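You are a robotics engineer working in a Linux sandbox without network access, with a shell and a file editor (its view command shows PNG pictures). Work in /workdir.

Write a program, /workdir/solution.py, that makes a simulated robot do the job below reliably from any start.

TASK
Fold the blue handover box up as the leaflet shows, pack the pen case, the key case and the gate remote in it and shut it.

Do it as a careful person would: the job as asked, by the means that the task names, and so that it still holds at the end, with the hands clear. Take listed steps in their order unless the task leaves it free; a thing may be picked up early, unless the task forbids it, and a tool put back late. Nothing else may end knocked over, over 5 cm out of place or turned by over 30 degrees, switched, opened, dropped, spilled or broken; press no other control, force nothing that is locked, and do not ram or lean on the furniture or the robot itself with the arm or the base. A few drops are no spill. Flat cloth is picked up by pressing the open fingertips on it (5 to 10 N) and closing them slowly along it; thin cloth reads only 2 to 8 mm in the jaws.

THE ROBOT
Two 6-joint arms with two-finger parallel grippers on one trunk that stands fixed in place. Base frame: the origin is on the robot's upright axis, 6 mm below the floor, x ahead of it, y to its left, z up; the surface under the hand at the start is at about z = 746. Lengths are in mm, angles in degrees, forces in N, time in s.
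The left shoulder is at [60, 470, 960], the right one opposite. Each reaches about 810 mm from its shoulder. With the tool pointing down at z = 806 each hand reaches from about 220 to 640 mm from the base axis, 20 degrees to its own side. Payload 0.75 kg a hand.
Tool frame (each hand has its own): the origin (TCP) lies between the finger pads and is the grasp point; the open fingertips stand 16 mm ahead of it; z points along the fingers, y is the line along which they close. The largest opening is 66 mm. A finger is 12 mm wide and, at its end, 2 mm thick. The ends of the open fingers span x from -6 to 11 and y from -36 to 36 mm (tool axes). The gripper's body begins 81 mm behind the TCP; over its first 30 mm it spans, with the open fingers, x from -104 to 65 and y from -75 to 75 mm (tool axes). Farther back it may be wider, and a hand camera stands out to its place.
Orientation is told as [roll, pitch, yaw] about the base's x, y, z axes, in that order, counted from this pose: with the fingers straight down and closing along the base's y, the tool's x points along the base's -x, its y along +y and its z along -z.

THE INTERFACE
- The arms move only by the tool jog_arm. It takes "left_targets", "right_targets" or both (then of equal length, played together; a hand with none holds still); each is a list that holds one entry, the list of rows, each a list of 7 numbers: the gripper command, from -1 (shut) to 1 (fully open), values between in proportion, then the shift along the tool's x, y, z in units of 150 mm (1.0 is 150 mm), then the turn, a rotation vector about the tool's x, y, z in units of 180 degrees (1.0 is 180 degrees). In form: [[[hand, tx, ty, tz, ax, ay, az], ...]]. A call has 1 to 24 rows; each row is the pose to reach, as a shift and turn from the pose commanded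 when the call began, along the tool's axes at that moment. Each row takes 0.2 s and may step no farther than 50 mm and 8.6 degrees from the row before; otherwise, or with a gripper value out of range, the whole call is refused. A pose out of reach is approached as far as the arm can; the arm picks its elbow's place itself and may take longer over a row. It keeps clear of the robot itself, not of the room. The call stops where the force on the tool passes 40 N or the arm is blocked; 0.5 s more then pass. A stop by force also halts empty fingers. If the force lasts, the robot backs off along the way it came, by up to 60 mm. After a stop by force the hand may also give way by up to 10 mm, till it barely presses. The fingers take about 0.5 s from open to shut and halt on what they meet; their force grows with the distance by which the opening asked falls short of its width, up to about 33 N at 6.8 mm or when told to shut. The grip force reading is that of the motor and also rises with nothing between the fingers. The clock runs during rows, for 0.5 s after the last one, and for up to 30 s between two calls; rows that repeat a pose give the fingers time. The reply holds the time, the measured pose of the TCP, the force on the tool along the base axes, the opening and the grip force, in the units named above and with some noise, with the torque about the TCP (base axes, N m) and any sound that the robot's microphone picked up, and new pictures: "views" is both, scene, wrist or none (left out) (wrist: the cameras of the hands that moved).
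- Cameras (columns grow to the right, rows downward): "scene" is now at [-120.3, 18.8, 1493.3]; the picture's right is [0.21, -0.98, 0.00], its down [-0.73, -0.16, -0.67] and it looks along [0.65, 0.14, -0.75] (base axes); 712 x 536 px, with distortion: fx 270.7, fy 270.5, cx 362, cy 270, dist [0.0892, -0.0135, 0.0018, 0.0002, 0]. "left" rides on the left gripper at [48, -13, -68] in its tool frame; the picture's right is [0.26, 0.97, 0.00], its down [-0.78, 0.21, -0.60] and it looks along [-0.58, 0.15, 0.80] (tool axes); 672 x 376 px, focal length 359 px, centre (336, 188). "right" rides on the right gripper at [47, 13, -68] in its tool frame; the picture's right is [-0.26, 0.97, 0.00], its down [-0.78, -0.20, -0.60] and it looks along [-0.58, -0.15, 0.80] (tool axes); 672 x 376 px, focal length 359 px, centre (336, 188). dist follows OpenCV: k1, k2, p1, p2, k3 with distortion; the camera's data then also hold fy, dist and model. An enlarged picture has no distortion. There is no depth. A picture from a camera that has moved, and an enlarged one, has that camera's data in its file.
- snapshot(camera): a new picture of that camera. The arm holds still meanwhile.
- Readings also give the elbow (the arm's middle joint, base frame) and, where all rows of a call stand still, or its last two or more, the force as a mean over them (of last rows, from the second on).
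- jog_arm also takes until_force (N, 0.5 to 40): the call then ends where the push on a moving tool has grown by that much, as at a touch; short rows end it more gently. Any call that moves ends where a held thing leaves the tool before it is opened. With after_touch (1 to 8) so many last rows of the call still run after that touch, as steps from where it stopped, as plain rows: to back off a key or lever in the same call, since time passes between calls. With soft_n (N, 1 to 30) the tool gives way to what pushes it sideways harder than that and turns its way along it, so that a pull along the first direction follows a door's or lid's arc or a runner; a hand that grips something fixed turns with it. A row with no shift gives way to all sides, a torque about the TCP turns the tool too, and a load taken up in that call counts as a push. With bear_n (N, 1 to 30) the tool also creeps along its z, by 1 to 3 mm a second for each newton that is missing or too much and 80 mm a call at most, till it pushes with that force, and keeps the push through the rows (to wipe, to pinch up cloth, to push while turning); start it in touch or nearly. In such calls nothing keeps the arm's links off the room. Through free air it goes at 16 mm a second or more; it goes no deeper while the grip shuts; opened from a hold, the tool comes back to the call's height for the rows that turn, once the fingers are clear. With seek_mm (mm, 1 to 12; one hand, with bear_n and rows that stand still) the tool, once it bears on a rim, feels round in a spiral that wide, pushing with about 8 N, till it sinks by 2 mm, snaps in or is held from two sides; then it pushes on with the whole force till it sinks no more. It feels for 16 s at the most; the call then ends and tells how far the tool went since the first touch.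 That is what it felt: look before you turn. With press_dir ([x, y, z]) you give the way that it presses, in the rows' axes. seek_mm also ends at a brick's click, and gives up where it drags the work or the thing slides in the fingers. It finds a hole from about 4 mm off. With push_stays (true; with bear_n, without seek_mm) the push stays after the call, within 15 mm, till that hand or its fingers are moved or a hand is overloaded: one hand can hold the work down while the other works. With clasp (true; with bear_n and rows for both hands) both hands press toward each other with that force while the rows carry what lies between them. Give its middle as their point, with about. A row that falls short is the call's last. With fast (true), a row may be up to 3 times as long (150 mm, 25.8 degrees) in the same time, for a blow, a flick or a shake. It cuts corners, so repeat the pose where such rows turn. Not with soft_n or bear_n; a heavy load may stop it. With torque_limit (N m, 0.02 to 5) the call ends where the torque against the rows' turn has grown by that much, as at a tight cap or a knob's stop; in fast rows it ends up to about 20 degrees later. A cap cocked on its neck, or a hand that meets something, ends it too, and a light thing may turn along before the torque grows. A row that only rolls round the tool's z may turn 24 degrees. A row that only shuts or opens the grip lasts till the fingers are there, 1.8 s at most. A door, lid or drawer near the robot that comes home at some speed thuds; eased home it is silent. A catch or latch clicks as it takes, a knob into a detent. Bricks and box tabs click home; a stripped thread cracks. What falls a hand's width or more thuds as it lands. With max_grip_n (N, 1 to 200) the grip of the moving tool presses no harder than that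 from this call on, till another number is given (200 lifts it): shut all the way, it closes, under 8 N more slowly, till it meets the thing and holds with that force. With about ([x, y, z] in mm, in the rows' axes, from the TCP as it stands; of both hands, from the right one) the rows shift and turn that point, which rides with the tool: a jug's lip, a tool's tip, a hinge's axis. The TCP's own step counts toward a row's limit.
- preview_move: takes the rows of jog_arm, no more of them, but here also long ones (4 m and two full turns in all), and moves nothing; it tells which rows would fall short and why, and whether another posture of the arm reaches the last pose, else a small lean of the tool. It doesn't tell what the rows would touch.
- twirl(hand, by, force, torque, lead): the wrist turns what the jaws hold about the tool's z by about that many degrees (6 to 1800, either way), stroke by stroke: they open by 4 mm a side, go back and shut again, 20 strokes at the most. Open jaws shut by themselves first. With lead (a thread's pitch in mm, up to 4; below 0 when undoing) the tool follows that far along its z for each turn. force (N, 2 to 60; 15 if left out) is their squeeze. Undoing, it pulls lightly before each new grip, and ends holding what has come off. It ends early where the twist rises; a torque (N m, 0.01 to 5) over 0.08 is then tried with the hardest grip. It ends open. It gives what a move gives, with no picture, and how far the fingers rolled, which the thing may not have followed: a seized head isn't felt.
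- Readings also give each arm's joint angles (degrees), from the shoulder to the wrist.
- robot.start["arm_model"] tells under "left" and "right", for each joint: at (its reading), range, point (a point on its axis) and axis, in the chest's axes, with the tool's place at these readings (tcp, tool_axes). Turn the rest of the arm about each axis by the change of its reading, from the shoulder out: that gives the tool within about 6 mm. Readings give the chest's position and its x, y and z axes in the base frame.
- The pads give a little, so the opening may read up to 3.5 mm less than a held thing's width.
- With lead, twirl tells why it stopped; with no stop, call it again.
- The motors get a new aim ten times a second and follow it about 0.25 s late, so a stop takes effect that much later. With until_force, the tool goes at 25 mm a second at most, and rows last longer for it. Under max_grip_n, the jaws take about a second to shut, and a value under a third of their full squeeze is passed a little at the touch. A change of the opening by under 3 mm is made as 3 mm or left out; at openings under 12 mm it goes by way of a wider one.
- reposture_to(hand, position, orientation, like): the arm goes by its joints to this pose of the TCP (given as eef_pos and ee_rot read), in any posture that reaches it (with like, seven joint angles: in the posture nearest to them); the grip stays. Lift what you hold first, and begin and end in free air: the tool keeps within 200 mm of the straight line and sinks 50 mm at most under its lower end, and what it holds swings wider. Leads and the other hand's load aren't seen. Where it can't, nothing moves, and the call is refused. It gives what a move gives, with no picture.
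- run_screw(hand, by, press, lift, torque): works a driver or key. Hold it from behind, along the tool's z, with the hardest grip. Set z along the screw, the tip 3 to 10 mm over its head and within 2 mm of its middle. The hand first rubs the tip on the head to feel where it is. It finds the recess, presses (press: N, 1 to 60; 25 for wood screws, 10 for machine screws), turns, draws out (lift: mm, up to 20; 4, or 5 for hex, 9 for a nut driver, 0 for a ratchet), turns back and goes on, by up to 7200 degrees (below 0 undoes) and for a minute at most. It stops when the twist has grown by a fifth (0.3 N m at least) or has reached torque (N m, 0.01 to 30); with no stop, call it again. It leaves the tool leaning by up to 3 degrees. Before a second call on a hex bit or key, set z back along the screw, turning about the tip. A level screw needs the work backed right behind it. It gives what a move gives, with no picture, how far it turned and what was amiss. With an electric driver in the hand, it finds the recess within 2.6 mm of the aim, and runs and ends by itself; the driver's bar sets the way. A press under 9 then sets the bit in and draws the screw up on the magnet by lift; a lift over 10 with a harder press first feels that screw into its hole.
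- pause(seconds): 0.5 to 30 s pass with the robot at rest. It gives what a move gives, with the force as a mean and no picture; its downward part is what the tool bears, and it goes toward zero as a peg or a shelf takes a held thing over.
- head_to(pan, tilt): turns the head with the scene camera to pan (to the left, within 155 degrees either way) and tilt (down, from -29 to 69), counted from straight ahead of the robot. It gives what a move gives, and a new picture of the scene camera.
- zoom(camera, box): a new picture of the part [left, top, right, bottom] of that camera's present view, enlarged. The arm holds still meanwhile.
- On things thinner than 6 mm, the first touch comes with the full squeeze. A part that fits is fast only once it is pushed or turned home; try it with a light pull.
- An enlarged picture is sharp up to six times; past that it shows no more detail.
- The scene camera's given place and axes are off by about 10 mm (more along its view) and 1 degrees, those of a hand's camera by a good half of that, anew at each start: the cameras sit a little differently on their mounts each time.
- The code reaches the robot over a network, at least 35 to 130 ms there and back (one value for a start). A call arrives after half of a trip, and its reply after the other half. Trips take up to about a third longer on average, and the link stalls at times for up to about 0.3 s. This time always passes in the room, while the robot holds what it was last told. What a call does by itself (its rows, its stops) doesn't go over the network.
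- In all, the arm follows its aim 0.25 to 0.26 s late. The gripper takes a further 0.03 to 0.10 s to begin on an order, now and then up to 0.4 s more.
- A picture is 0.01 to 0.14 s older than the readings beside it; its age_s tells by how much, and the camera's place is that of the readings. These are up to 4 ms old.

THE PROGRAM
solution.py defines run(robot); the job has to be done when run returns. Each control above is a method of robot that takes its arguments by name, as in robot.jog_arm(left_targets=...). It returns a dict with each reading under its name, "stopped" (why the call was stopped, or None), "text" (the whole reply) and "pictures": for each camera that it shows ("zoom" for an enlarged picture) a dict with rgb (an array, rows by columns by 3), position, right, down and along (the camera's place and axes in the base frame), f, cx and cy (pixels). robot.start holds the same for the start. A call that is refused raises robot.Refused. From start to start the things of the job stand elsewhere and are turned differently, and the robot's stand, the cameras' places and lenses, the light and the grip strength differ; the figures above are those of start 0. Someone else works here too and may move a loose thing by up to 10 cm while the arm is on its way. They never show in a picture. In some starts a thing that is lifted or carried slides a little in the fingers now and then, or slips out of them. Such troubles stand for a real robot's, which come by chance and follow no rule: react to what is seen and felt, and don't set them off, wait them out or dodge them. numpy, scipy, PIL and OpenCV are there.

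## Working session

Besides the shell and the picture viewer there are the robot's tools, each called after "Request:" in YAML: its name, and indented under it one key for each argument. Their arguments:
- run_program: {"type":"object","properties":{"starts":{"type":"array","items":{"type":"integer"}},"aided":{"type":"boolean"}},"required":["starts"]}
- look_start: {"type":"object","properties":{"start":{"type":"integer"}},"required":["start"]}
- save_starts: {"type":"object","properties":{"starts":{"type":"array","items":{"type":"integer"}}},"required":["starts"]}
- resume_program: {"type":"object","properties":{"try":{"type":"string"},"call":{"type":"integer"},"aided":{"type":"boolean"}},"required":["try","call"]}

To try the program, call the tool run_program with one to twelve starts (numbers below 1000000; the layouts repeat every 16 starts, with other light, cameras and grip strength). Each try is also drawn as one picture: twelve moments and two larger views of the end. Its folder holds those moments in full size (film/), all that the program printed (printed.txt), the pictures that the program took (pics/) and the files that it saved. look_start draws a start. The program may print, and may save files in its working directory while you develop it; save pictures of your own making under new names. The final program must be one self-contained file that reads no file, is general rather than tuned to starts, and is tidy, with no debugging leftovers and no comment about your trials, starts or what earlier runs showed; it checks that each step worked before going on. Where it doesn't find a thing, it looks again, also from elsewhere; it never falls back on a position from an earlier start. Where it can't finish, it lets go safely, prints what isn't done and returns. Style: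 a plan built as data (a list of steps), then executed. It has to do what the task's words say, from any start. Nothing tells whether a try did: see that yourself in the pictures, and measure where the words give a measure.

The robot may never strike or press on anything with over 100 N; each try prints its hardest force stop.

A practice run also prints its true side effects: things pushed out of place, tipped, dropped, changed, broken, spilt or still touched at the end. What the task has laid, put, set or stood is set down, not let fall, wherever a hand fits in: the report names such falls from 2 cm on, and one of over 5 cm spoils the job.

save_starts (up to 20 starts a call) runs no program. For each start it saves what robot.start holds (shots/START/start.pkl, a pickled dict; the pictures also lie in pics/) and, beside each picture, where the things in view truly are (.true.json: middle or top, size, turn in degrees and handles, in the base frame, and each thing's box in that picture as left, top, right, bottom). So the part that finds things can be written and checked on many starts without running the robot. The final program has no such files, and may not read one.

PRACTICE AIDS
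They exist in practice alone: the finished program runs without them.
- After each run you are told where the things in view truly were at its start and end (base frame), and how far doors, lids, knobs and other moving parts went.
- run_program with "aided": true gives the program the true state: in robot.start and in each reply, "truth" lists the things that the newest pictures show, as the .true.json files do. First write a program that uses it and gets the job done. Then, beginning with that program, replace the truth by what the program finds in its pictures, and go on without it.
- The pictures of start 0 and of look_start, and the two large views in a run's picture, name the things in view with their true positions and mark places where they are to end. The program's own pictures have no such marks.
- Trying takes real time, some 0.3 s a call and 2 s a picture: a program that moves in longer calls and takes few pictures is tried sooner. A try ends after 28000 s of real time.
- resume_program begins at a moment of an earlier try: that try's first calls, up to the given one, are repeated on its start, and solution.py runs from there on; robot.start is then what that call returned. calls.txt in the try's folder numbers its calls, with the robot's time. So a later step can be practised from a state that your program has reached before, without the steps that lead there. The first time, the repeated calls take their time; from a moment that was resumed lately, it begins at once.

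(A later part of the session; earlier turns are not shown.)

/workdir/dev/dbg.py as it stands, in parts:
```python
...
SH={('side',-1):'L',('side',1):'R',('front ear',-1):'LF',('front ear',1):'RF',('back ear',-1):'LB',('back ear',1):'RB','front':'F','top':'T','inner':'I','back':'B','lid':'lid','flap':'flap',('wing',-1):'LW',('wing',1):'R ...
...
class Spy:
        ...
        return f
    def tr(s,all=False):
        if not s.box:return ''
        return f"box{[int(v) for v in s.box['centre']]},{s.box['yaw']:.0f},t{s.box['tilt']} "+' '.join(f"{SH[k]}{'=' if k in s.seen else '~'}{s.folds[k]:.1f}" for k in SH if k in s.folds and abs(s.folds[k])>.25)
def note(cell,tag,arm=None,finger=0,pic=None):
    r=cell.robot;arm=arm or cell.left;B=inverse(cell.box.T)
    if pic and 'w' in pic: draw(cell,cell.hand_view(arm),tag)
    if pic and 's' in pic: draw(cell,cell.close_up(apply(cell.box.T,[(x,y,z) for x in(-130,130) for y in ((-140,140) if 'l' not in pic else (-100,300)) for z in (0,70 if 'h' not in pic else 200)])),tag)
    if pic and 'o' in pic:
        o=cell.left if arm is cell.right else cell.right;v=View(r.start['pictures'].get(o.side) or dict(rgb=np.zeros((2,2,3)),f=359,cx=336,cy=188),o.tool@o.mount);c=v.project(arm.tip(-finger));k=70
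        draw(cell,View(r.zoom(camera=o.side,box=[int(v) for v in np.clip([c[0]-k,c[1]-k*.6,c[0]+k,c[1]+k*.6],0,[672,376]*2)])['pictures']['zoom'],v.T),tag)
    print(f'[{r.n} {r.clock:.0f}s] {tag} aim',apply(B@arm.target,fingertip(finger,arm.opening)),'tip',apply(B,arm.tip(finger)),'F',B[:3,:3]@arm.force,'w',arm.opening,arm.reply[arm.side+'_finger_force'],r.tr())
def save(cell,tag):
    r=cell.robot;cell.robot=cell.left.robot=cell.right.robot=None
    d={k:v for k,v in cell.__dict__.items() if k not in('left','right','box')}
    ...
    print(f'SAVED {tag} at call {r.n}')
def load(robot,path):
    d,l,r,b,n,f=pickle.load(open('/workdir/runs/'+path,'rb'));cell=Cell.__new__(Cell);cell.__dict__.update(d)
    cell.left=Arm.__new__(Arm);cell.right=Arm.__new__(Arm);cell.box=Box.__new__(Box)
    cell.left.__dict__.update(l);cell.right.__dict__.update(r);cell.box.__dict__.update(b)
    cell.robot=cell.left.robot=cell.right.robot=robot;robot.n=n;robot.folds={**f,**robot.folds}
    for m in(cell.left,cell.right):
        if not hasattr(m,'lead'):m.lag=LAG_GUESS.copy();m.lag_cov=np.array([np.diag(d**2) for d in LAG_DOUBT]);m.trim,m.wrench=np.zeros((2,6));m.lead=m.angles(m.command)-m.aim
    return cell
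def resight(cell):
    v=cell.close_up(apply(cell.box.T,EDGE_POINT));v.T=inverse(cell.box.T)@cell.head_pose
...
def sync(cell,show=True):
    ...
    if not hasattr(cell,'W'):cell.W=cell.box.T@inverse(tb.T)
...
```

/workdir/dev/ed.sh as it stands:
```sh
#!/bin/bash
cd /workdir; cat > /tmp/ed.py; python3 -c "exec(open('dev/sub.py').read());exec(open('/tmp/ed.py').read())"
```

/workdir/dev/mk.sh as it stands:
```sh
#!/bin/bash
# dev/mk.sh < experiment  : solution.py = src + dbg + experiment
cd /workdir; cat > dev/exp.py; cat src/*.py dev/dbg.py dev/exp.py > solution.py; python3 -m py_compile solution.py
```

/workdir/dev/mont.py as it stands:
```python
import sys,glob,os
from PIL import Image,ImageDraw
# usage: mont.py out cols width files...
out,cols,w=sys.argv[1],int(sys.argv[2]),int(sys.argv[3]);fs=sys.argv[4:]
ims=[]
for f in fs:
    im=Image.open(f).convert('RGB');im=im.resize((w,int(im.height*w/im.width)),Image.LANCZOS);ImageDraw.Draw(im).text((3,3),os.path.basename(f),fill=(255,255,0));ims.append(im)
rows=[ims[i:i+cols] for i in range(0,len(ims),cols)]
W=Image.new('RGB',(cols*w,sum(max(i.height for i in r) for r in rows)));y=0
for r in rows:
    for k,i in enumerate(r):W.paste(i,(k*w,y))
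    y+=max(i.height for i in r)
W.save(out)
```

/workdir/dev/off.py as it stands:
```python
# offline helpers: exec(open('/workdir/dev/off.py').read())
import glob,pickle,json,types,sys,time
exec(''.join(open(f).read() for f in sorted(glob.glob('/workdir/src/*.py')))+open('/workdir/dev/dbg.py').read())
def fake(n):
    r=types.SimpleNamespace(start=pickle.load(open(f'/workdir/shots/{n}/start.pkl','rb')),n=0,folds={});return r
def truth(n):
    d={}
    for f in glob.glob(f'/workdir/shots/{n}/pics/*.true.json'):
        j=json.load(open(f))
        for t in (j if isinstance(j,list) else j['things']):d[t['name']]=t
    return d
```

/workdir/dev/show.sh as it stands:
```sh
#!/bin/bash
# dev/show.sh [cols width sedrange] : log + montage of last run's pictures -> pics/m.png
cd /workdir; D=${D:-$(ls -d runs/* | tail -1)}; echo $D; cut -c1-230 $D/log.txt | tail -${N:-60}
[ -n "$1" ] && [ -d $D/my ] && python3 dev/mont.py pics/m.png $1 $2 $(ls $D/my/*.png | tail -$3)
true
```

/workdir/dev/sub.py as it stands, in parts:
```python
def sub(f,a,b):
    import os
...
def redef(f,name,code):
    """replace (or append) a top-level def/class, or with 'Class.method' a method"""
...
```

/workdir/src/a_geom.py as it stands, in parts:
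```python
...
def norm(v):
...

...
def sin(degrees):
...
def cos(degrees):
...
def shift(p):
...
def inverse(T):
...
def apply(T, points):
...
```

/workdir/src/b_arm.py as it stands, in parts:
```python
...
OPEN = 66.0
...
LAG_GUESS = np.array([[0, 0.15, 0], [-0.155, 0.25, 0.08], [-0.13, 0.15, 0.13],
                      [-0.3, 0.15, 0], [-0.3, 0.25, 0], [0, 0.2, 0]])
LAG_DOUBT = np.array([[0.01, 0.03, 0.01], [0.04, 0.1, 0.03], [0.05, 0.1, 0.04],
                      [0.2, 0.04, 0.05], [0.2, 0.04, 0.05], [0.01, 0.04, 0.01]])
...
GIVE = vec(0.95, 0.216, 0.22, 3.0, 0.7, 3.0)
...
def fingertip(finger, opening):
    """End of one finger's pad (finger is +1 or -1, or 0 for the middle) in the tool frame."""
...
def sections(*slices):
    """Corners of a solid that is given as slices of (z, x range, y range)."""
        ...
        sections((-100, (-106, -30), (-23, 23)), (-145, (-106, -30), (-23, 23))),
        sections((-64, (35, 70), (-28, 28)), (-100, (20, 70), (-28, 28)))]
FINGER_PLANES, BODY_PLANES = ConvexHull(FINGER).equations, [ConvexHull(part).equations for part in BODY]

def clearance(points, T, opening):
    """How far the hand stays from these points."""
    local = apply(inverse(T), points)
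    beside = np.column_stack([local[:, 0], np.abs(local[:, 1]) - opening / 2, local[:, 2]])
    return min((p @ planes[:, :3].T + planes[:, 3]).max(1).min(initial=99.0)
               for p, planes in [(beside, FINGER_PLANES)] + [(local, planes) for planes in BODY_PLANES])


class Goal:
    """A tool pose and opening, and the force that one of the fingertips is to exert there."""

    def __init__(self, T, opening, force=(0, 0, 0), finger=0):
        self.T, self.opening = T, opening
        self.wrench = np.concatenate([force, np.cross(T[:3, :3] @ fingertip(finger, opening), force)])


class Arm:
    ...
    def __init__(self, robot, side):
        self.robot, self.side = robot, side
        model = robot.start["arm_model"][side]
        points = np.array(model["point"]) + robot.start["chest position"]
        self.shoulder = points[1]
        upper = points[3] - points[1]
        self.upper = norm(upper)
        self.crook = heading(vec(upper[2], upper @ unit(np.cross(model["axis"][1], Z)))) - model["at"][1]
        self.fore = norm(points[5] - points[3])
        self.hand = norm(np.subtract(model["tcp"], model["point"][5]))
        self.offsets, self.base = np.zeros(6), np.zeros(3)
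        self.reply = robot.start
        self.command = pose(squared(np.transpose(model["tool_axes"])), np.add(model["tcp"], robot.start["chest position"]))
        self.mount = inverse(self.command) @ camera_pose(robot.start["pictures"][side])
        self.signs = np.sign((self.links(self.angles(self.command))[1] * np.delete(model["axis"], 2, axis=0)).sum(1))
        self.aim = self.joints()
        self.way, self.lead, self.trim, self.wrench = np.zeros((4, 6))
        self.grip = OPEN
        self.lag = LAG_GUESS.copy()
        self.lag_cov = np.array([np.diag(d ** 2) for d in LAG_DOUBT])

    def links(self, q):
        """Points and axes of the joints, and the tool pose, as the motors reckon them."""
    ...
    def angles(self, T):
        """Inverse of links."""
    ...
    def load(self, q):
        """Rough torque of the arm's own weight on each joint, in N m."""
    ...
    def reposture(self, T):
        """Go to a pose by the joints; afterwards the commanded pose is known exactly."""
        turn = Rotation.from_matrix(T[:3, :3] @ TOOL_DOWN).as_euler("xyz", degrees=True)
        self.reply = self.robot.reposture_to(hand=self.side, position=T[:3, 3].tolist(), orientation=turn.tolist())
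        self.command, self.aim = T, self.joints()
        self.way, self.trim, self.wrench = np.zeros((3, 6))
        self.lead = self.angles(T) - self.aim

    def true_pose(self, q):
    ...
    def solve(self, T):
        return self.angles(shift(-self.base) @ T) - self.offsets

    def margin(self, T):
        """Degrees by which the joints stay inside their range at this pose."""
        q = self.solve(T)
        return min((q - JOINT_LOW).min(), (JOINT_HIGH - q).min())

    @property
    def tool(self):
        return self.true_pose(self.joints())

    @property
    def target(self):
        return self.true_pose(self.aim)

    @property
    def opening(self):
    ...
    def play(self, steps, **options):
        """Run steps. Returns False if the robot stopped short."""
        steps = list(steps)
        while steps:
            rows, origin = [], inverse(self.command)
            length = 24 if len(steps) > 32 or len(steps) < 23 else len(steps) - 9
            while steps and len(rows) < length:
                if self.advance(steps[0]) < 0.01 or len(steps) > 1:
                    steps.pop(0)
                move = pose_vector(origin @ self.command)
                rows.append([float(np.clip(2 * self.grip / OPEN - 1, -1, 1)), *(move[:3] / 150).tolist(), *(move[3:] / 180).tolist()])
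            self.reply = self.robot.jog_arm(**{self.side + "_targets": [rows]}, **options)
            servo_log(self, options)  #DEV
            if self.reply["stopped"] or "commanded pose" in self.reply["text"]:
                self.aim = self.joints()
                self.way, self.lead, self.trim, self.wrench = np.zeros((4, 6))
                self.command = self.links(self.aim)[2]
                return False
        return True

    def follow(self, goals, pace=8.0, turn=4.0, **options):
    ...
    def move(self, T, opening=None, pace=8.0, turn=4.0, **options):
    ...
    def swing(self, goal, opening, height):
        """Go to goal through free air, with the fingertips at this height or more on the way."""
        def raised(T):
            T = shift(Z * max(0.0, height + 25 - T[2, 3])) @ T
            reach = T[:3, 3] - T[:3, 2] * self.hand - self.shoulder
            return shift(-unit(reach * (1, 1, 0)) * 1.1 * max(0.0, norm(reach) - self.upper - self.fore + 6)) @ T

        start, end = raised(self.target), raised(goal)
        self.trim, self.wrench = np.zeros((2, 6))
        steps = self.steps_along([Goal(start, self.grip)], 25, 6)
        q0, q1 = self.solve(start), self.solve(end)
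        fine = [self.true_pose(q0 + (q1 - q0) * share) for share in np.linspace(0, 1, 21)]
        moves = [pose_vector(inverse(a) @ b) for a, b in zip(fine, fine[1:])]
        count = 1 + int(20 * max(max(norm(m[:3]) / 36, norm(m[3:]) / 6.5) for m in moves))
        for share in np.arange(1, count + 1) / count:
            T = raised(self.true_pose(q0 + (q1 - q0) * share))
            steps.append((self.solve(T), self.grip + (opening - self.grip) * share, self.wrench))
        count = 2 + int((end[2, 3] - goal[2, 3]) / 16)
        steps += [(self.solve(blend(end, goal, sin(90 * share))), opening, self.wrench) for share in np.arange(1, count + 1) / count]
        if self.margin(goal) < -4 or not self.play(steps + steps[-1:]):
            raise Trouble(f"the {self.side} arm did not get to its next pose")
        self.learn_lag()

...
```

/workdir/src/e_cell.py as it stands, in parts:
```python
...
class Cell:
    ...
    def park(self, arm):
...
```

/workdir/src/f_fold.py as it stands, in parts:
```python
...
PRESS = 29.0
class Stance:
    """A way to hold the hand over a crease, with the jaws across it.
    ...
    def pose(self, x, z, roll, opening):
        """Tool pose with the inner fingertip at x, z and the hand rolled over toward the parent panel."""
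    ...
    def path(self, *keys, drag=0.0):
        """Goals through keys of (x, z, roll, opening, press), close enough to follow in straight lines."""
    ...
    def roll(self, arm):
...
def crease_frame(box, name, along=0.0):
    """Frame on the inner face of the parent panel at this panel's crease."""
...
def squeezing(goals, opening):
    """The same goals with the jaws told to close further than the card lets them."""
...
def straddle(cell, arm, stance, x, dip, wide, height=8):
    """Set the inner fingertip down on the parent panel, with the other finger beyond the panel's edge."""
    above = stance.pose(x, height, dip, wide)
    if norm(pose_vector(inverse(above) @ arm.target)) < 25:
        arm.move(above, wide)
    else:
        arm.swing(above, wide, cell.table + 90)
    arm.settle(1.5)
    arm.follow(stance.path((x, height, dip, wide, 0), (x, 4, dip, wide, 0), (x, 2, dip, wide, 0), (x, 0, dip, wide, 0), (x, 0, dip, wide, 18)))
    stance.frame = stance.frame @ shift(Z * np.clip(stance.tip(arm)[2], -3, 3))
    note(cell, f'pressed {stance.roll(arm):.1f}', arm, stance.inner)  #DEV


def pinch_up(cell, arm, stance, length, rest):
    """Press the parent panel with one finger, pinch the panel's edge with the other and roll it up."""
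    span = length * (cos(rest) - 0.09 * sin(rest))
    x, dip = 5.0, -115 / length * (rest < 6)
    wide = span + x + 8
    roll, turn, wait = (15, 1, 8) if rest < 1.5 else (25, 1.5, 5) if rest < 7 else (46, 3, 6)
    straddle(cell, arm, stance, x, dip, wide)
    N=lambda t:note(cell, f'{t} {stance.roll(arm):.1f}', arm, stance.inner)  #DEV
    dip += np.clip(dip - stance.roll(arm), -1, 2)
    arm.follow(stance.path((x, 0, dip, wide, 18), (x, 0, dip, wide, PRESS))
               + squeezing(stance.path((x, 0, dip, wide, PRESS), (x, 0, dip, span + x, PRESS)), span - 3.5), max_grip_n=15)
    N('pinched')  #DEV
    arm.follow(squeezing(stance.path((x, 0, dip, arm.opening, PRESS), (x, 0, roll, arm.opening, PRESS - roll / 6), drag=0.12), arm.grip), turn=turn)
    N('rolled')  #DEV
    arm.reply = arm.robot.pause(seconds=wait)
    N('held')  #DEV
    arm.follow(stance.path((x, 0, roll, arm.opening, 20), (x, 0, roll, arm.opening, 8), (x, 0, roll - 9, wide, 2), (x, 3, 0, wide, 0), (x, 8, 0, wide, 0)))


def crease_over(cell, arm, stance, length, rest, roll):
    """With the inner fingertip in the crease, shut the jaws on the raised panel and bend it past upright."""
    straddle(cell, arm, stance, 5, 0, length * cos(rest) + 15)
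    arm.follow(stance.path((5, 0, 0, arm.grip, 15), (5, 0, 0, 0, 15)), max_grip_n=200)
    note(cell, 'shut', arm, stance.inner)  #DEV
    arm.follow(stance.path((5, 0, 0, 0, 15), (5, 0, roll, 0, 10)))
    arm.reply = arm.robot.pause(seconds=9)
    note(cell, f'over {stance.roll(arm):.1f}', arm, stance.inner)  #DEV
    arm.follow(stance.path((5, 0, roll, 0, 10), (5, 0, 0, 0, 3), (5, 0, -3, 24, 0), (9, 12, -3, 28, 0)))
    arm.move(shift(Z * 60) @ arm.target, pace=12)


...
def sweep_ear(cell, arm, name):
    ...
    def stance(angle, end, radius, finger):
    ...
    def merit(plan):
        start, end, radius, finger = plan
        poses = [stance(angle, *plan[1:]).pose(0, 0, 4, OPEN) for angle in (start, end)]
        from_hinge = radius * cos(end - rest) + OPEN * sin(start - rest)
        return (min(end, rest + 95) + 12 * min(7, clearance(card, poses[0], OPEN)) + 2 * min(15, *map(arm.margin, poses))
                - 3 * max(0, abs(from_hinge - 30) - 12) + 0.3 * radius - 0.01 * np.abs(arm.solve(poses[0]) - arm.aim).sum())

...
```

```bash
cd /workdir && bash dev/show.sh 2 640 2 | sed 's/aim \[[^]]*\]//' | grep -v -e pressed -e done
```

```text
runs/042_start0
[164] sync box[428, 274, 748],1,t0 L=74.4 R~78.9 RF~-1.0 LB=0.5 RB=-1.1 RW=0.4
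[172 405s] shut  tip [-93.8   0.8   2.3] F [-7.2  3.  22.5] w 1.7 32.8 box[426, 274, 748],1,t0 L=90.3 R=78.9 RF=-1.0 LB=0.5 RB=-1.1 RW~0.4
  TXT 173 stopped in row 17 (left hand): the force on the tool passed its limit at 64 N (the readings are from after the stop); the commanded pose is now the measured one
[174 419s] over 47.8  tip [-88.4   1.9   3.3] F [ 0.3 -0.3  0.2] w 2.0 33.5 box[429, 275, 748],0,t0 L=134.2 R=78.4 LF=-0.4 RF=-0.9 RB=-1.0 RW~0.4
[178] sync box[434, 276, 748],2,t0 L=79.3 R=78.4 LF=-0.4 RF=-0.9 RB=-1.0 RW~0.4
ear plan 20.8 [90, 40, 1] 7.156072871790643
[184 452s] swept  tip [-54.2  79.7   2.2] F [-5.4  4.2 26.7] w 4.0 5.2 box[433, 276, 748],2,t0 L=87.4 R=78.4 LF=-0.4 RF~-0.9 LB=81.4 RB=-1.0 RW=0.4
[187] sync box[435, 272, 748],2,t0 L=79.6 R=78.4 LF=-0.4 RF~-0.9 LB=46.7 RB=-1.0 RW=0.4
ear plan 67.7 [140, 40, -1] 8.108523289780385
[198 494s] swept  tip [-64.7  50.7   2.1] F [ 0.6  2.6 16. ] w 4.6 5.7 box[434, 271, 748],1,t0 L=78.0 R=78.4 LF=-0.4 RF~-0.9 LB=127.2 RB=-1.0 RW~0.4
[201] sync box[433, 267, 748],2,t0 L=77.6 R=78.4 LF=-0.4 RF~-0.9 LB=75.0 RB=-1.0 RW=0.4
ear plan 82.0 [140, 50, -1] 16.153488787684722
[210 524s] swept  tip [-62.   46.5   2.2] F [ 2.6  1.  12.8] w 3.0 1.8 box[430, 266, 748],0,t0 L=75.5 R=78.3 LF=-0.4 RF~-0.9 LB=130.4 RB=-1.0 RW~0.4
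[213] sync box[428, 261, 748],0,t0 L=75.3 R=78.3 LF=-0.4 RF~-0.9 LB=77.4 RB=-1.0 RW=0.4
[215] sync box[428, 261, 748],0,t0 L=75.3 R=78.3 LF=-0.4 RF~-0.9 LB=77.4 RB=-1.0 RW=0.4
ear plan 13.6 [90, 40, 1] 6.985621003329783
[224 562s] swept  tip [-55.7 -78.    2.6] F [ 0.6 -2.4 14.2] w 3.3 1.6 box[426, 261, 748],1,t0 L=87.2 R=78.3 LF=85.0 RF=-0.9 LB=77.4 RB=-1.0 RW~0.4
[227] sync box[429, 265, 748],1,t0 L=79.8 R=78.3 LF=48.6 RF=-0.9 LB=77.3 RB=-1.0 RW~0.4
ear plan 69.6 [140, 40, 1] 8.352142418478884
[234 593s] swept  tip [-65.7 -45.    2.3] F [ 4.9 -3.1 16.5] w 3.0 2.5 box[429, 263, 748],1,t0 L=79.0 R=78.3 LF=137.4 RF=-0.9 LB=77.3 RB=-1.0 RW~0.4
[237] sync box[427, 266, 748],1,t0 L=78.8 R=78.3 LF=81.1 RF=-0.9 LB=77.2 RB=-1.0 RW~0.4
[239] sync box[427, 266, 748],1,t0 L=78.8 R=78.3 LF=81.1 RF=-0.9 LB=77.2 RB=-1.0 RW~0.4
ear plan 20.1 [100, 40, 1] 7.289061521265674
[247 630s] swept  tip [ 54.4 -69.5   2.5] F [-2.7  1.4 20. ] w 3.0 2.1 box[427, 266, 748],1,t0 L=78.8 R=85.8 LF=81.0 RF=97.5 LB=77.2 RB=-1.0 RW~0.4
[250] sync box[426, 270, 748],1,t0 L=78.8 R=79.8 LF=80.9 RF=56.5 LB=77.2 RB=-1.0 RW=0.4
ear plan 70.5 [140, 45, 1] 10.863998118704009
[257 660s] swept  tip [ 64.6 -42.3   2.5] F [-7.1  2.4 21.9] w 3.3 0.1 box[427, 267, 748],1,t0 L=78.8 R=79.3 LF=80.9 RF=136.9 LB=77.2 RB=-1.0 RW=0.4
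[260] sync box[428, 271, 748],1,t0 L=78.8 R=79.1 LF=80.9 RF=80.8 LB=77.2 RB=-1.0 RW=0.4
[262] sync box[428, 271, 748],1,t0 L=78.8 R=79.1 LF=80.9 RF=80.8 LB=77.2 RB=-1.0 RW=0.4
ear plan 20.0 [90, 40, -1] 7.279217207891886
  TXT 268 stopped in row 19 (left hand): the held thing left the tool; the commanded pose is now the measured one
[269 693s] swept  tip [54.9 76.   2.4] F [-0.9  0.2  4.1] w 3.0 2.1 box[431, 273, 748],1,t0 L=78.8 R=88.3 LF=80.8 RF=80.7 LB=77.1 RB=89.2 RW=0.4
[272] sync box[429, 269, 748],1,t0 L=78.8 R=80.4 LF=80.8 RF=80.6 LB=77.1 RB=51.5 RW=0.4
ear plan 72.5 [140, 40, -1] 10.568591275083092
[278 723s] swept  tip [67.5 46.4  2.3] F [-6.9  1.8 20.7] w 3.3 0.0 box[429, 273, 748],1,t0 L=78.8 R=77.2 LF=80.8 RF=80.5 LB=77.1 RB=137.3 RW=0.4
[281] sync box[432, 268, 748],1,t0 L=78.7 R=76.1 LF=80.7 RF=80.5 LB=77.1 RB=81.1 RW=0.4
[284] sync box[432, 268, 748],1,t0 L=78.7 R~76.1 LF~80.7 RF~80.5 LB=77.1 RB=81.1 RW=0.4
[285 734s] ears  tip [-118.8  276.4  300.3] F [4.2 0.7 2.2] w 64.7 0.2 box[432, 268, 748],1,t0 L=78.7 R~76.1 LF~80.7 RF~80.5 LB=77.1 RB=81.1 RW=0.4
SAVED ears at call 285
```

View /workdir/pics/m.png

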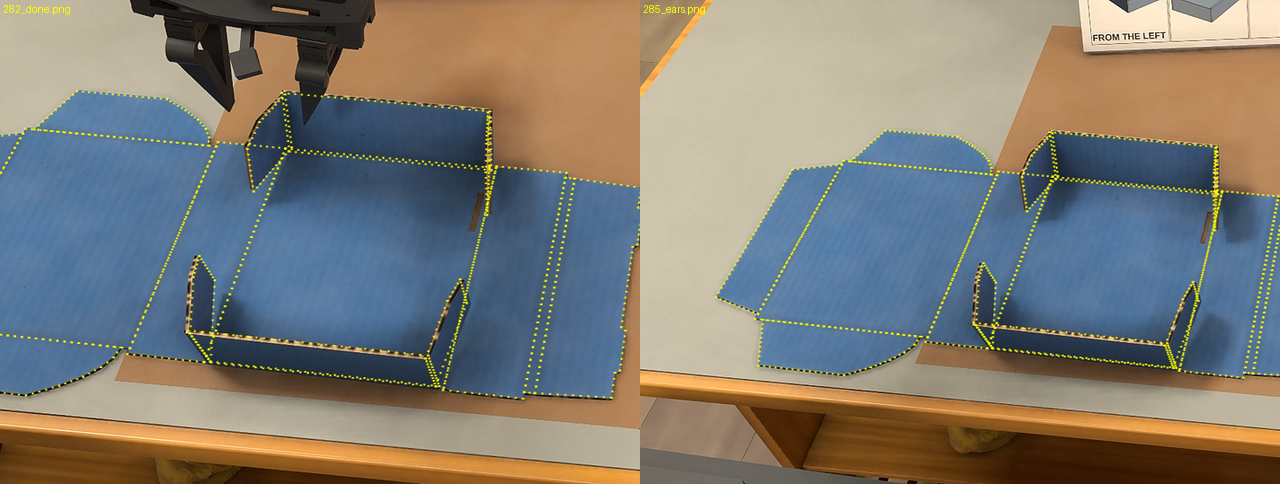

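```bash
cd /workdir
cat > /tmp/a.py <<'E'
exec(open('/workdir/dev/off.py').read())
def rd(p):
    L=[]
    with open(p,'rb') as f:
        while True:
            try:L.append(pickle.load(f))
            except EOFError:return L
cell=load(fake(0),'042_start0/state_ears.pkl');a=cell.left
for d in rd('/workdir/runs/042_start0/servo.pkl')+rd('/workdir/runs/040_start0/servo.pkl'):
    if d['stopped'] or norm(d['F'])>27:
        P,A,T=a.links(d['q']);lev=np.hstack([np.cross(A,T[:3,3]-P),A*1000])/1000
        tau=(d['cmd']-d['q']-a.lag[:,0]*d['load'])/GIVE
        print(d['n'],bool(d['stopped']),'q',d['q'],'F',d['F'],'M',d['M']*10,'pred',-np.linalg.solve(lev,tau)[:3],-np.linalg.lstsq(lev[:,:3],tau,rcond=None)[0])
print(a.lag*10)
E
python3 /tmp/a.py; grep -n '^173\|^172' runs/042_start0/calls.txt | cut -c1-300
```

```text
173 True q [-24.1  50.2  84.3 -19.   91.1  71.9] F [0.9 0.5 5.4] M [ 0.1 -2.8 -0.3] pred [-27.3  10.8  22.7] [-2.6  1.2 21.5]
182 False q [-20.9  20.4 127.2  -1.5  36.5  86.5] F [-2.1 -0.1 28.2] M [-1.4 -7.   0.1] pred [-7.8  2.1 33.6] [-1.5  0.2 36.6]
183 False q [-21.7  22.8 123.    4.4  36.8 148. ] F [-7.3  5.9 27. ] M [ 0.3 -0.8  2.1] pred [-13.8   6.7  34.6] [-7.3  4.6 37.6]
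195 False q [-23.5  21.6 124.9   3.1  36.8 -52.8] F [-4.6  2.  33. ] M [-10.2  -5.1  -0.6] pred [-7.7  3.2 29.3] [-2.1 -0.  32.2]
232 False q [-40.8  30.2 107.5  -7.2  41.5 -18.7] F [-0.8  2.1 27. ] M [ 9.4 -0.4  0.1] pred [ 0.4 -0.7 27.6] [-0.3  1.  26.9]
268 True q [-16.8  35.9  96.5   3.5  48.9 -22.3] F [-1.8 -0.8  5.2] M [-0.8 -1.2 -0.2] pred [-14.    5.2  22.9] [-4.7  1.7 25.3]
109 False q [-42.4  17.3 134.4   1.2  27.1  44.2] F [-4.6  3.9 33. ] M [  1.9 -10.7  -0.6] pred [-10.9  10.9  31.2] [-4.3  4.3 36.8]
110 False q [-35.8  22.8 123.  -11.9  47.4  61.5] F [-10.6   1.2  29.2] M [ 0.5 -8.3  1.3] pred [-13.8   2.9  24.2] [-5.8  0.6 26.2]
112 True q [-36.   22.6 122.9 -12.   48.4  61.7] F [-2.9  1.2  8.2] M [-0.3 -4.2  0.1] pred [ 268.6 -151.9  -34.7] [  59.9  -49.5 -105.8]
119 False q [-42.9  17.1 134.8   1.6  27.2  44.1] F [-3.2  4.1 36. ] M [  3.4 -12.5  -0.3] pred [-3.   5.6 29.2] [ 0.1  2.  32. ]
120 True q [-42.6  17.4 134.1   1.7  27.8  44. ] F [-1.3  0.5  6. ] M [ 0.5 -0.7  0.7] pred [-3.7  5.4 42.5] [-0.6  2.3 45.1]
129 False q [-40.4  18.6 131.2  -1.7  30.7  48.8] F [-5.8  3.4 33.7] M [ 0.3 -9.5  0.4] pred [-9.   7.4 36.8] [-2.4  2.8 41.1]
137 False q [-39.6  19.4 129.6  -2.1  31.6  50.3] F [-4.1  2.8 31.7] M [ 0.6 -8.6 -0.3] pred [-5.   4.9 33.9] [-0.7  1.4 36.8]
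144 False q [-38.4  20.2 128.   -2.   32.3  51.4] F [-0.4  1.3 27.4] M [ 0.4 -7.9 -0.3] pred [ 1.2  1.2 31.5] [ 2.4 -0.3 32.5]
152 True q [-36.6  22.1 124.3  -1.2  34.6  52.7] F [-0.8  1.5  6.9] M [-0.5 -2.7  0.3] pred [-17.2   9.7  20.4] [-8.1  3.9 25.4]
[[ 0.   0.8  0. ]
 [-0.2  1.9  0.5]
 [-1.9  1.7  0.9]
 [-2.   1.2 -0. ]
 [-1.4  1.3 -0.1]
 [-0.   2.4  0. ]]
172:172 404.9 s jog_arm
173:173 409.2 s jog_arm
```

```bash
cd /workdir && bash dev/ed.sh <<'E'
sub('b_arm.py','sections((-64, (35, 70), (-28, 28)), (-100, (20, 70), (-28, 28)))]','sections((-64, (40, 69), (-26, 0)), (-92, (40, 69), (-26, 0)))]')
s=open('/workdir/src/b_arm.py').read()
i=s.index('def clearance(');j=s.index('class Goal:')
s=s[:i]+s[j:]
s=s.replace('''    @property
    def tool(self):''','''    def clearance(self, points, T, opening):
        """How far the hand stays from these points at this pose."""
        local = apply(inverse(T), points) * (1, np.sign(self.shoulder[1]), 1)
        beside = np.column_stack([local[:, 0], np.abs(local[:, 1]) - opening / 2, local[:, 2]])
        return min((p @ planes[:, :3].T + planes[:, 3]).max(1).min(initial=99.0)
                   for p, planes in [(beside, FINGER_PLANES)] + [(local, planes) for planes in BODY_PLANES])

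    @property
    def tool(self):''')
s=s.replace('''        self.lead = self.angles(T) - self.aim
''','''        self.lead, self.astray = self.angles(T) - self.aim, False
''').replace('''        self.grip = OPEN
''','''        self.grip, self.astray = OPEN, True
''').replace('''                self.command = self.links(self.aim)[2]
''','''                self.command, self.astray = self.links(self.aim)[2], True
''').replace('''        self.trim, self.wrench = np.zeros((2, 6))
        steps =''','''        self.trim, self.wrench = np.zeros((2, 6))
        if self.astray:
            self.move(start, pace=15)
            self.reposture(shift(Z * 15) @ self.command)
        steps =''')
open('/workdir/src/b_arm.py','w').write(s)
s=open('/workdir/src/f_fold.py').read().replace('clearance(card','arm.clearance(card').replace('arm.target)) < 25:','arm.target)) < 25 and not arm.astray:')
open('/workdir/src/f_fold.py','w').write(s)
redef('f_fold.py','pinch_up','''def pinch_up(cell, arm, stance, span, flat, roll, turn, wait):
    """Press the parent panel with one finger, pinch the panel's edge with the other and roll it up."""
    x, dip = min(5.0, (OPEN - span) * 0.4), -115 / span * flat
    wide = min(OPEN, span + x + 8)
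    straddle(cell, arm, stance, x, dip, wide)
    N=lambda t:note(cell, f'{t} {stance.roll(arm):.1f}', arm, stance.inner)  #DEV
    dip += np.clip(dip - stance.roll(arm), -1, 2)
    arm.follow(stance.path((x, 0, dip, wide, 18), (x, 0, dip, wide, PRESS))
               + squeezing(stance.path((x, 0, dip, wide, PRESS), (x, 0, dip, span + x, PRESS)), span - 3.5), max_grip_n=15)
    N('pinched')  #DEV
    arm.follow(squeezing(stance.path((x, 0, dip, arm.opening, PRESS), (x, 0, roll, arm.opening, PRESS - roll / 6), drag=0.12), arm.grip), turn=turn)
    arm.reply = arm.robot.pause(seconds=wait)
    N('held')  #DEV
    arm.follow(stance.path((x, 0, roll, arm.opening, 20), (x, 0, roll, arm.opening, 8), (x, 0, roll - 9, wide, 2), (x, 3, 0, wide, 0), (x, 8, 0, wide, 0)))
''')
redef('f_fold.py','crease_over','''def crease_over(cell, arm, stance, x, start, wide, tight, roll=46):
    """With the inner fingertip on the parent panel, close the jaws on the raised panel and bend it past upright."""
    straddle(cell, arm, stance, x, start, wide)
    arm.follow(stance.path((x, 0, start, wide, 15), (x, 0, start, tight, 15)), max_grip_n=200)
    note(cell, 'shut', arm, stance.inner)  #DEV
    arm.follow(stance.path((x, 0, start, tight, 15), (x, 0, roll, tight, 10)), turn=2.5)
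    arm.reply = arm.robot.pause(seconds=9)
    note(cell, f'over {stance.roll(arm):.1f}', arm, stance.inner, 's')  #DEV
    arm.follow(stance.path((x, 0, roll, tight, 10), (x, 0, 0, tight + x, 3), (x, 0, -3, tight + x + 18, 0), (x + 4, 12, -3, tight + x + 22, 0)))
    arm.move(shift(Z * 60) @ arm.target, pace=12)
''')
redef('dbg.py','Spy.tr','''    def tr(s,all=False):
        if not s.box:return ''
        old=s.__dict__.setdefault('old',{});ks=[k for k in SH if k in s.folds and (all or abs(s.folds[k]-old.get(k,0))>.9)];old.update({k:s.folds[k] for k in ks})
        return f"box{[int(v) for v in s.box['centre']]},{s.box['yaw']:.0f},t{s.box['tilt']} "+' '.join(f"{SH[k]}{'=' if k in s.seen else '~'}{s.folds[k]:.1f}" for k in ks)
''')
sub('dbg.py','''    return cell
def resight''','''        if not hasattr(m,'astray'):m.astray=True;m.lag=LAG_GUESS.copy();m.lag_cov=np.array([np.diag(d**2) for d in LAG_DOUBT])
    return cell
def resight''')
sub('dbg.py',"{tag} aim',apply(B@arm.target,fingertip(finger,arm.opening)),'tip'","{tag}','tip'")
E
bash dev/mk.sh <<'E'
@experiment
def run(robot):
  cell=load(robot,'042_start0/state_ears.pkl');a,b=cell.left,cell.right;arm=a
  for k in range(6):
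    sync(cell);T,I=cell.box.folds['top'],cell.box.folds['inner'];rest=T+I
    st=Stance(crease_frame(cell.box,'top',0),0,1)
    h=6.7*sin(T)+48.6*sin(rest);span=6.7*cos(T)+48.6*cos(rest)-.09*h
    if rest>30:break
    pinch_up(cell,arm,st,span,rest<6,*((28,1.5,8) if rest<3 else (46,3,6)))
  note(cell,'a',arm,0,'s');save(cell,'a')
  crease_over(cell,arm,st,8,0,min(66,span+16),18,44)
  sync(cell);note(cell,'b',arm,0,'s');save(cell,'b')
  st=Stance(crease_frame(cell.box,'top',0),0,1)
  crease_over(cell,arm,st,33,30,64,11,44)
  sync(cell);note(cell,'c',arm,0,'s');save(cell,'c')
E
```

```text
(no output)
```

Request:
resume_program:
  try: "042_start0"
  call: 285
  aided: true

```text
start 0: the program ran to its end; ended at 911 s after 69 calls; force stops 1, the hardest at 64 N; side effects: none; picture: runs/043_start0/film.png
truly, at the start (base frame, mm): blue handover box middle [463.0, 194.0, 748.0], turned -6.0 degrees; pen case middle [538.0, -149.0, 761.0], turned -81.0 degrees; blue handover box inside top [464.0, 196.0, 749.0], turned -6.0 degrees; key case middle [408.0, -139.0, 761.0], turned -78.0 degrees; gate remote middle [477.0, -176.0, 760.0], turned -90.0 degrees; blue handover box left front ear middle [333.0, 103.0, 748.0], turned to -0.0 degrees (shut 90.0, open 0.0); blue handover box left side middle [344.0, 207.0, 748.0], turned to 0.0 degrees (shut 90.0, open 0.0); handover goods tray middle [475.0, -156.0, 751.0], turned -83.0 degrees; blue handover box front wall middle [452.0, 90.0, 748.0], turned to -0.0 degrees (shut 90.0, open 0.0); blue handover box wall top middle [449.0, 61.0, 748.0], turned to -0.0 degrees (shut 90.0, open 0.0); blue handover box left back ear middle [356.0, 311.0, 748.0], turned to 0.0 degrees (shut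 90.0, open 0.0); blue handover box inner wall middle [446.0, 33.0, 748.0], turned to -0.0 degrees (shut 90.0, open 0.0); blue handover box back wall middle [475.0, 298.0, 748.0], turned to -0.0 degrees (shut 90.0, open 0.0); blue handover box right front ear middle [571.0, 77.0, 748.0], turned to -0.0 degrees (shut 90.0, open 0.0); blue handover box right side middle [582.0, 181.0, 748.0], turned to 0.0 degrees (shut 90.0, open 0.0); blue handover box left lid wing middle [377.0, 412.0, 748.0], turned to 0.0 degrees (shut 90.0, open 0.0)
truly, at the end (base frame, mm): blue handover box middle [438.0, 277.0, 748.0], turned -3.0 degrees; blue handover box inside top [438.0, 278.0, 750.0], turned -3.0 degrees; gate remote middle [477.0, -176.0, 760.0], turned -90.0 degrees; blue handover box inner wall middle [430.0, 125.0, 768.0], turned to 53.1 degrees (shut 90.0, open 0.0); blue handover box front wall middle [433.0, 172.0, 748.0], turned to 0.1 degrees (shut 90.0, open 0.0); blue handover box right front ear middle [506.0, 192.0, 780.0], turned to 79.9 degrees (shut 90.0, open 0.0); blue handover box wall top middle [431.0, 143.0, 748.0], turned to -0.9 degrees (shut 90.0, open 0.0); blue handover box left front ear middle [363.0, 199.0, 779.0], turned to 80.2 degrees (shut 90.0, open 0.0); blue handover box right side middle [538.0, 272.0, 773.0], turned to 76.0 degrees (shut 90.0, open 0.0); blue handover box left side middle [339.0, 281.0, 773.0], turned to 78.7 degrees (shut 90.0, open 0.0); blue handover box right back ear middle [514.0, 354.0, 780.0], turned to 80.1 degrees (shut 90.0, open 0.0); blue handover box left back ear middle [370.0, 362.0, 778.0], turned to 76.3 degrees (shut 90.0, open 0.0); blue handover box back wall middle [443.0, 381.0, 748.0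], turned to 0.0 degrees (shut 90.0, open 0.0); blue handover box lid middle [447.0, 481.0, 748.0], turned to 0.0 degrees (shut 90.0, open 0.0); blue handover box right lid wing middle [556.0, 479.0, 748.0], turned to 0.4 degrees (shut 90.0, open 0.0); blue handover box left lid wing middle [338.0, 489.0, 748.0], turned to 0.1 degrees (shut 90.0, open 0.0)
truly, parts that move: blue handover box left front ear turns from 90 (shut) to 0 (open) degrees: -0 at the start, -0.4 to 138 on the way, 80.2 at the end; blue handover box left side turns from 90 (shut) to 0 (open) degrees: 0 at the start, 0 to 134.2 on the way, 78.7 at the end; blue handover box front wall turns from 90 (shut) to 0 (open) degrees: -0 at the start, -0.3 to 0.2 on the way, 0.1 at the end; blue handover box wall top turns from 90 (shut) to 0 (open) degrees: -0 at the start, -0.9 to 15 on the way, -0.9 at the end; blue handover box left back ear turns from 90 (shut) to 0 (open) degrees: 0 at the start, -0.2 to 130.4 on the way, 76.3 at the end; blue handover box inner wall turns from 90 (shut) to 0 (open) degrees: -0 at the start, -0.1 to 112.3 on the way, 53.1 at the end; blue handover box back wall turns from 90 (shut) to 0 (open) degrees: -0 at the start, -0 to 0.1 on the way, 0 at the end; blue handover box right front ear turns from 90 (shut) to 0 (open) degrees: -0 at the start, -1 to 136.9 on the way, 79.9 at the end
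```

```bash
cd /workdir && bash dev/show.sh 2 560 4
```

```text
runs/043_start0
[286] sync box[432, 268, 748],1,t0 L=78.7 R~76.1 LF~80.7 RF~80.5 LB=77.1 RB=81.1
[292 746s] pressed -1.6 tip [   1.2 -128.     2.4] F [ 1.4  0.5 19.4] w 65.0 1.1 box[432, 268, 748],1,t0 
[293 748s] pinched -1.7 tip [   1.2 -127.9    2.3] F [ 6.2 -5.  23.3] w 57.8 13.0 box[432, 268, 748],1,t0 
[295 762s] held 25.9 tip [  -0.1 -124.     3.1] F [ 3.4 -7.4 21.6] w 55.1 8.5 box[434, 273, 748],-1,t0 T=14.6 I=16.9
[297] sync box[435, 273, 748],-1,t0 T=0.3 I=3.7
[300 771s] pressed -1.7 tip [   0.5 -127.2    2.5] F [ 1.5 -0.5 21.5] w 66.0 0.1 box[435, 273, 748],-1,t0 
[301 773s] pinched -1.7 tip [   0.5 -127.1    2.4] F [ 5.4 -4.1 23.4] w 58.4 13.1 box[435, 273, 748],-1,t0 
[303 784s] held 43.8 tip [  -2.5 -124.1    3.2] F [ 0.9 -5.1 23.1] w 48.2 0.0 box[439, 286, 748],-4,t0 I=18.2
[306] sync box[435, 285, 748],-2,t0 
[311 797s] pressed 0.2 tip [  -0.5 -125.8    2.3] F [-0.   1.  21.9] w 66.0 0.7 box[435, 285, 748],-2,t0 
[312 799s] pinched 0.3 tip [  -0.5 -126.1    2.4] F [ 2.7 -1.9 23.5] w 56.4 13.2 box[435, 285, 748],-2,t0 
[314 810s] held 43.6 tip [  -3.  -123.2    3.3] F [ 4.  -4.9 22.4] w 45.5 0.0 box[438, 297, 748],-4,t0 T=1.3 I=58.4
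[317] sync box[439, 296, 748],-4,t0 T=-0.0 I=29.2
[320 822s] pressed 0.2 tip [  -0.3 -125.1    2.2] F [-2.8  2.5 23.2] w 60.1 1.1 box[439, 296, 748],-4,t0 
[321 824s] pinched -0.0 tip [  -0.3 -125.1    2.1] F [ 3.4  1.  25.8] w 47.9 9.3 box[439, 296, 748],-4,t0 T=2.4 I=37.5
[323 835s] held 43.3 tip [  -1.3 -123.3    3.3] F [ 4.1 -7.4 22.9] w 40.9 0.1 box[439, 297, 748],-4,t0 T=11.9 I=77.7
[326] sync box[438, 300, 748],-3,t0 T=1.3 I=43.9
[327 841s] a tip [   0.3 -159.4   10.6] F [ 0.2 -0.2 -3.2] w 60.1 0.0 box[438, 300, 748],-3,t0 
SAVED a at call 327
[332 848s] pressed 0.0 tip [   0.6 -122.3    2.4] F [-3.   3.4 25. ] w 54.1 1.2 box[438, 300, 748],-3,t0 
[333 851s] shut tip [   0.8 -124.1    2.5] F [ 2.7 -1.7 13.9] w 18.5 1.0 box[438, 298, 748],-3,t0 T=8.5 I=73.6
[337 868s] over 43.1 tip [   0.3 -123.1    3.3] F [ 1.6 -1.6 12.1] w 17.2 0.1 box[438, 299, 748],-3,t0 T=10.1 I=112.3
[341] sync box[438, 301, 748],-3,t0 T=1.2 I=65.9
[342 876s] b tip [   0.1 -142.7   73.3] F [ 0.8  0.5 -3.1] w 47.9 0.0 box[438, 301, 748],-3,t0 
SAVED b at call 342
[344 883s] pressed 29.1 tip [  1.1 -96.7   3.1] F [ 0.8 -2.6 18.9] w 61.7 0.1 box[438, 301, 748],-3,t0 I=61.7
[345 887s] shut tip [  -2.7 -101.5    3.1] F [ 0.4 -4.2 13.5] w 9.2 0.0 box[436, 299, 748],-3,t0 
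[348 900s] over 43.1 tip [  -3.3 -100.1    3.5] F [ 0.6 -4.2 10.3] w 9.2 0.1 box[436, 300, 748],-3,t0 
[352] sync box[438, 277, 748],-3,t0 RB=80.1 T=-0.9 I=53.1
[353 908s] c tip [  -0.5 -102.    74.3] F [ 1.4 -0.9 -3.6] w 65.0 0.2 box[438, 277, 748],-3,t0 
SAVED c at call 353
```

View /workdir/pics/m.png

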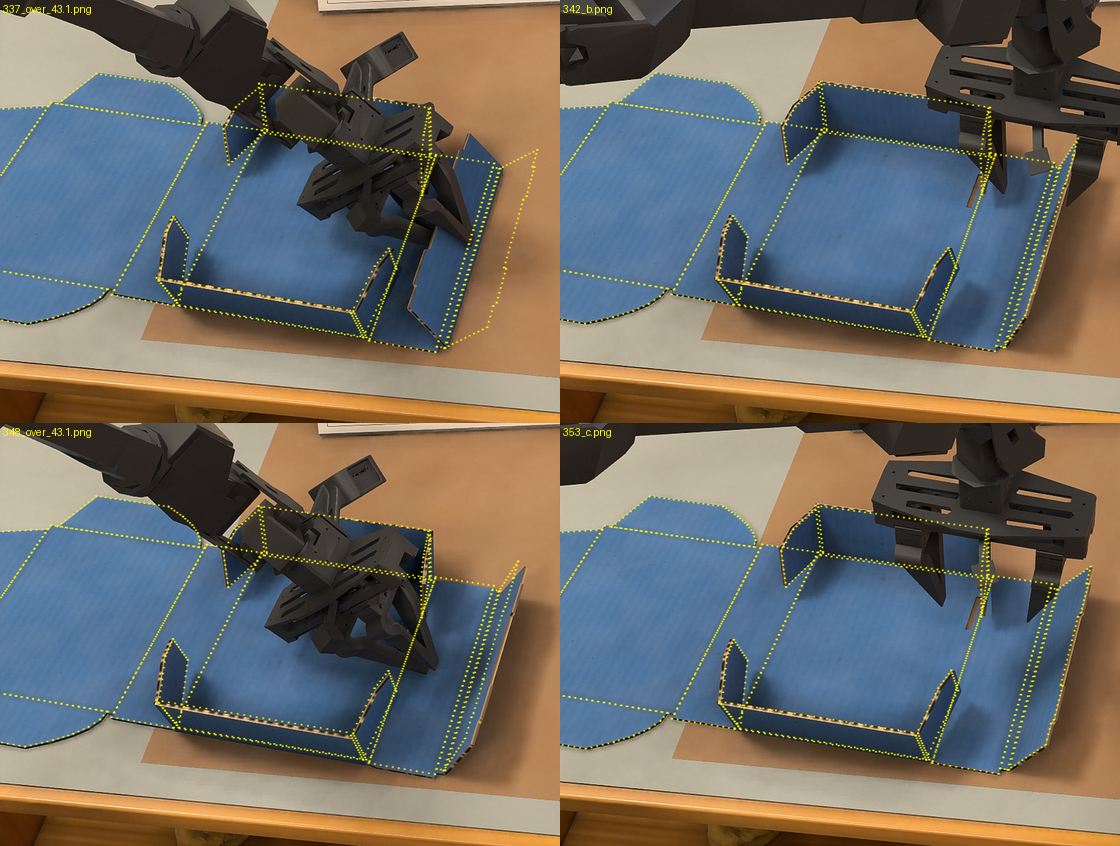

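```bash
cd /workdir
bash dev/ed.sh <<'E'
open('/workdir/src/f_fold.py','a').write('''

def stroke(cell, arm, stance, x, keys, wait=8):
    """With the inner fingertip pressed on the parent panel, go through keys of (roll, opening) and back."""
    straddle(cell, arm, stance, x, *keys[0], height=55)
    arm.follow(stance.path(*[(x, 0, *key, 18) for key in keys]), turn=2.5, max_grip_n=200)
    arm.reply = arm.robot.pause(seconds=wait)
    note(cell, f'over {stance.roll(arm):.1f}', arm, stance.inner, 's')  #DEV
    arm.follow(stance.path(*[(x, 0, *key, 6) for key in keys[::-1]], (x, 3, *keys[0], 0)))
    arm.move(shift(Z * 65) @ arm.target, pace=12)
''')
E
bash dev/mk.sh <<'E'
@experiment
def run(robot):
  cell=load(robot,'043_start0/state_b.pkl');a,b=cell.left,cell.right;arm=a
  st=Stance(crease_frame(cell.box,'top',0),0,1)
  stroke(cell,arm,st,28,[(0,66),(44,60),(44,11)])
  sync(cell);note(cell,'c',arm,0);save(cell,'c')
  for k in range(6):
    sync(cell);F,T=cell.box.folds['front'],cell.box.folds['top']
    if F>45:break
    st=Stance(crease_frame(cell.box,'front',0),0,1)
    span=51.5*cos(F)+6.7*cos(F+T)+1.5-.09*58*sin(F)
    if F>20: stroke(cell,arm,st,4,[(0,min(66,span+12)),(0,span),(20,span-4),(44,40)]);continue
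    if k==0: arm.swing(st.pose(-2,60,0,66),66,cell.table+90);arm.move(st.pose(-2,8,-2,66))
    pinch_up(cell,arm,st,span,F<6,*((15,1,8) if F<1.5 else (25,1.5,5) if F<7 else (44,3,6)))
  arm.move(shift(Z*70)@arm.target);cell.park(arm);sync(cell);note(cell,'d',arm,0,'s');save(cell,'d');print(robot.tr(1))
E
```

```text
(no output)
```

Request:
resume_program:
  try: "043_start0"
  call: 342
  aided: true

```text
start 0: the program ran to its end; ended at 1028 s after 55 calls; force stops 0; side effects: none; picture: runs/044_start0/film.png
truly, at the start (base frame, mm): blue handover box middle [463.0, 194.0, 748.0], turned -6.0 degrees; pen case middle [538.0, -149.0, 761.0], turned -81.0 degrees; blue handover box inside top [464.0, 196.0, 749.0], turned -6.0 degrees; key case middle [408.0, -139.0, 761.0], turned -78.0 degrees; gate remote middle [477.0, -176.0, 760.0], turned -90.0 degrees; blue handover box left front ear middle [333.0, 103.0, 748.0], turned to -0.0 degrees (shut 90.0, open 0.0); blue handover box left side middle [344.0, 207.0, 748.0], turned to 0.0 degrees (shut 90.0, open 0.0); handover goods tray middle [475.0, -156.0, 751.0], turned -83.0 degrees; blue handover box front wall middle [452.0, 90.0, 748.0], turned to -0.0 degrees (shut 90.0, open 0.0); blue handover box wall top middle [449.0, 61.0, 748.0], turned to -0.0 degrees (shut 90.0, open 0.0); blue handover box left back ear middle [356.0, 311.0, 748.0], turned to 0.0 degrees (shut 90.0, open 0.0); blue handover box inner wall middle [446.0, 33.0, 748.0], turned to -0.0 degrees (shut 90.0, open 0.0); blue handover box back wall middle [475.0, 298.0, 748.0], turned to -0.0 degrees (shut 90.0, open 0.0); blue handover box right front ear middle [571.0, 77.0, 748.0], turned to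 -0.0 degrees (shut 90.0, open 0.0); blue handover box right side middle [582.0, 181.0, 748.0], turned to 0.0 degrees (shut 90.0, open 0.0); blue handover box left lid wing middle [377.0, 412.0, 748.0], turned to 0.0 degrees (shut 90.0, open 0.0)
truly, at the end (base frame, mm): blue handover box middle [446.0, 319.0, 748.0], turned -9.0 degrees; blue handover box inside top [446.0, 321.0, 750.0], turned -9.0 degrees; gate remote middle [477.0, -176.0, 760.0], turned -90.0 degrees; blue handover box left lid wing middle [370.0, 541.0, 748.0], turned to 0.1 degrees (shut 90.0, open 0.0); blue handover box left back ear middle [387.0, 412.0, 779.0], turned to 76.2 degrees (shut 90.0, open 0.0); blue handover box lid middle [478.0, 521.0, 748.0], turned to 0.0 degrees (shut 90.0, open 0.0); blue handover box left side middle [348.0, 335.0, 773.0], turned to 77.0 degrees (shut 90.0, open 0.0); blue handover box back wall middle [462.0, 423.0, 748.0], turned to -0.0 degrees (shut 90.0, open 0.0); blue handover box lid flap middle [492.0, 615.0, 748.0], turned to 0.0 degrees (shut 90.0, open 0.0); blue handover box right back ear middle [531.0, 388.0, 780.0], turned to 80.1 degrees (shut 90.0, open 0.0); blue handover box left front ear middle [363.0, 251.0, 779.0], turned to 81.0 degrees (shut 90.0, open 0.0); blue handover box right lid wing middle [586.0, 508.0, 748.0], turned to 0.4 degrees (shut 90.0, open 0.0); blue handover box inner wall middle [431.0, 220.0, 810.0], turned to 82.6 degrees (shut 90.0, open 0.0); blue handover box right side middle [545.0, 304.0, 773.0], turned to 75.9 degrees (shut 90.0, open 0.0)
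truly, parts that move: blue handover box left front ear turns from 90 (shut) to 0 (open) degrees: -0 at the start, -0 to 88.3 on the way, 81 at the end; blue handover box left side turns from 90 (shut) to 0 (open) degrees: 0 at the start, 0 to 78.7 on the way, 77 at the end; blue handover box front wall turns from 90 (shut) to 0 (open) degrees: -0 at the start, -0.3 to 85.4 on the way, 48.3 at the end; blue handover box wall top turns from 90 (shut) to 0 (open) degrees: -0 at the start, -0.5 to 15 on the way, 1.1 at the end; blue handover box left back ear turns from 90 (shut) to 0 (open) degrees: 0 at the start, 0 to 77.1 on the way, 76.2 at the end; blue handover box inner wall turns from 90 (shut) to 0 (open) degrees: -0 at the start, -0 to 150.7 on the way, 82.6 at the end; blue handover box back wall turns from 90 (shut) to 0 (open) degrees: -0 at the start, -0.1 to 0.1 on the way, -0 at the end; blue handover box right front ear turns from 90 (shut) to 0 (open) degrees: -0 at the start, -0 to 89.3 on the way, 80.7 at the end
```

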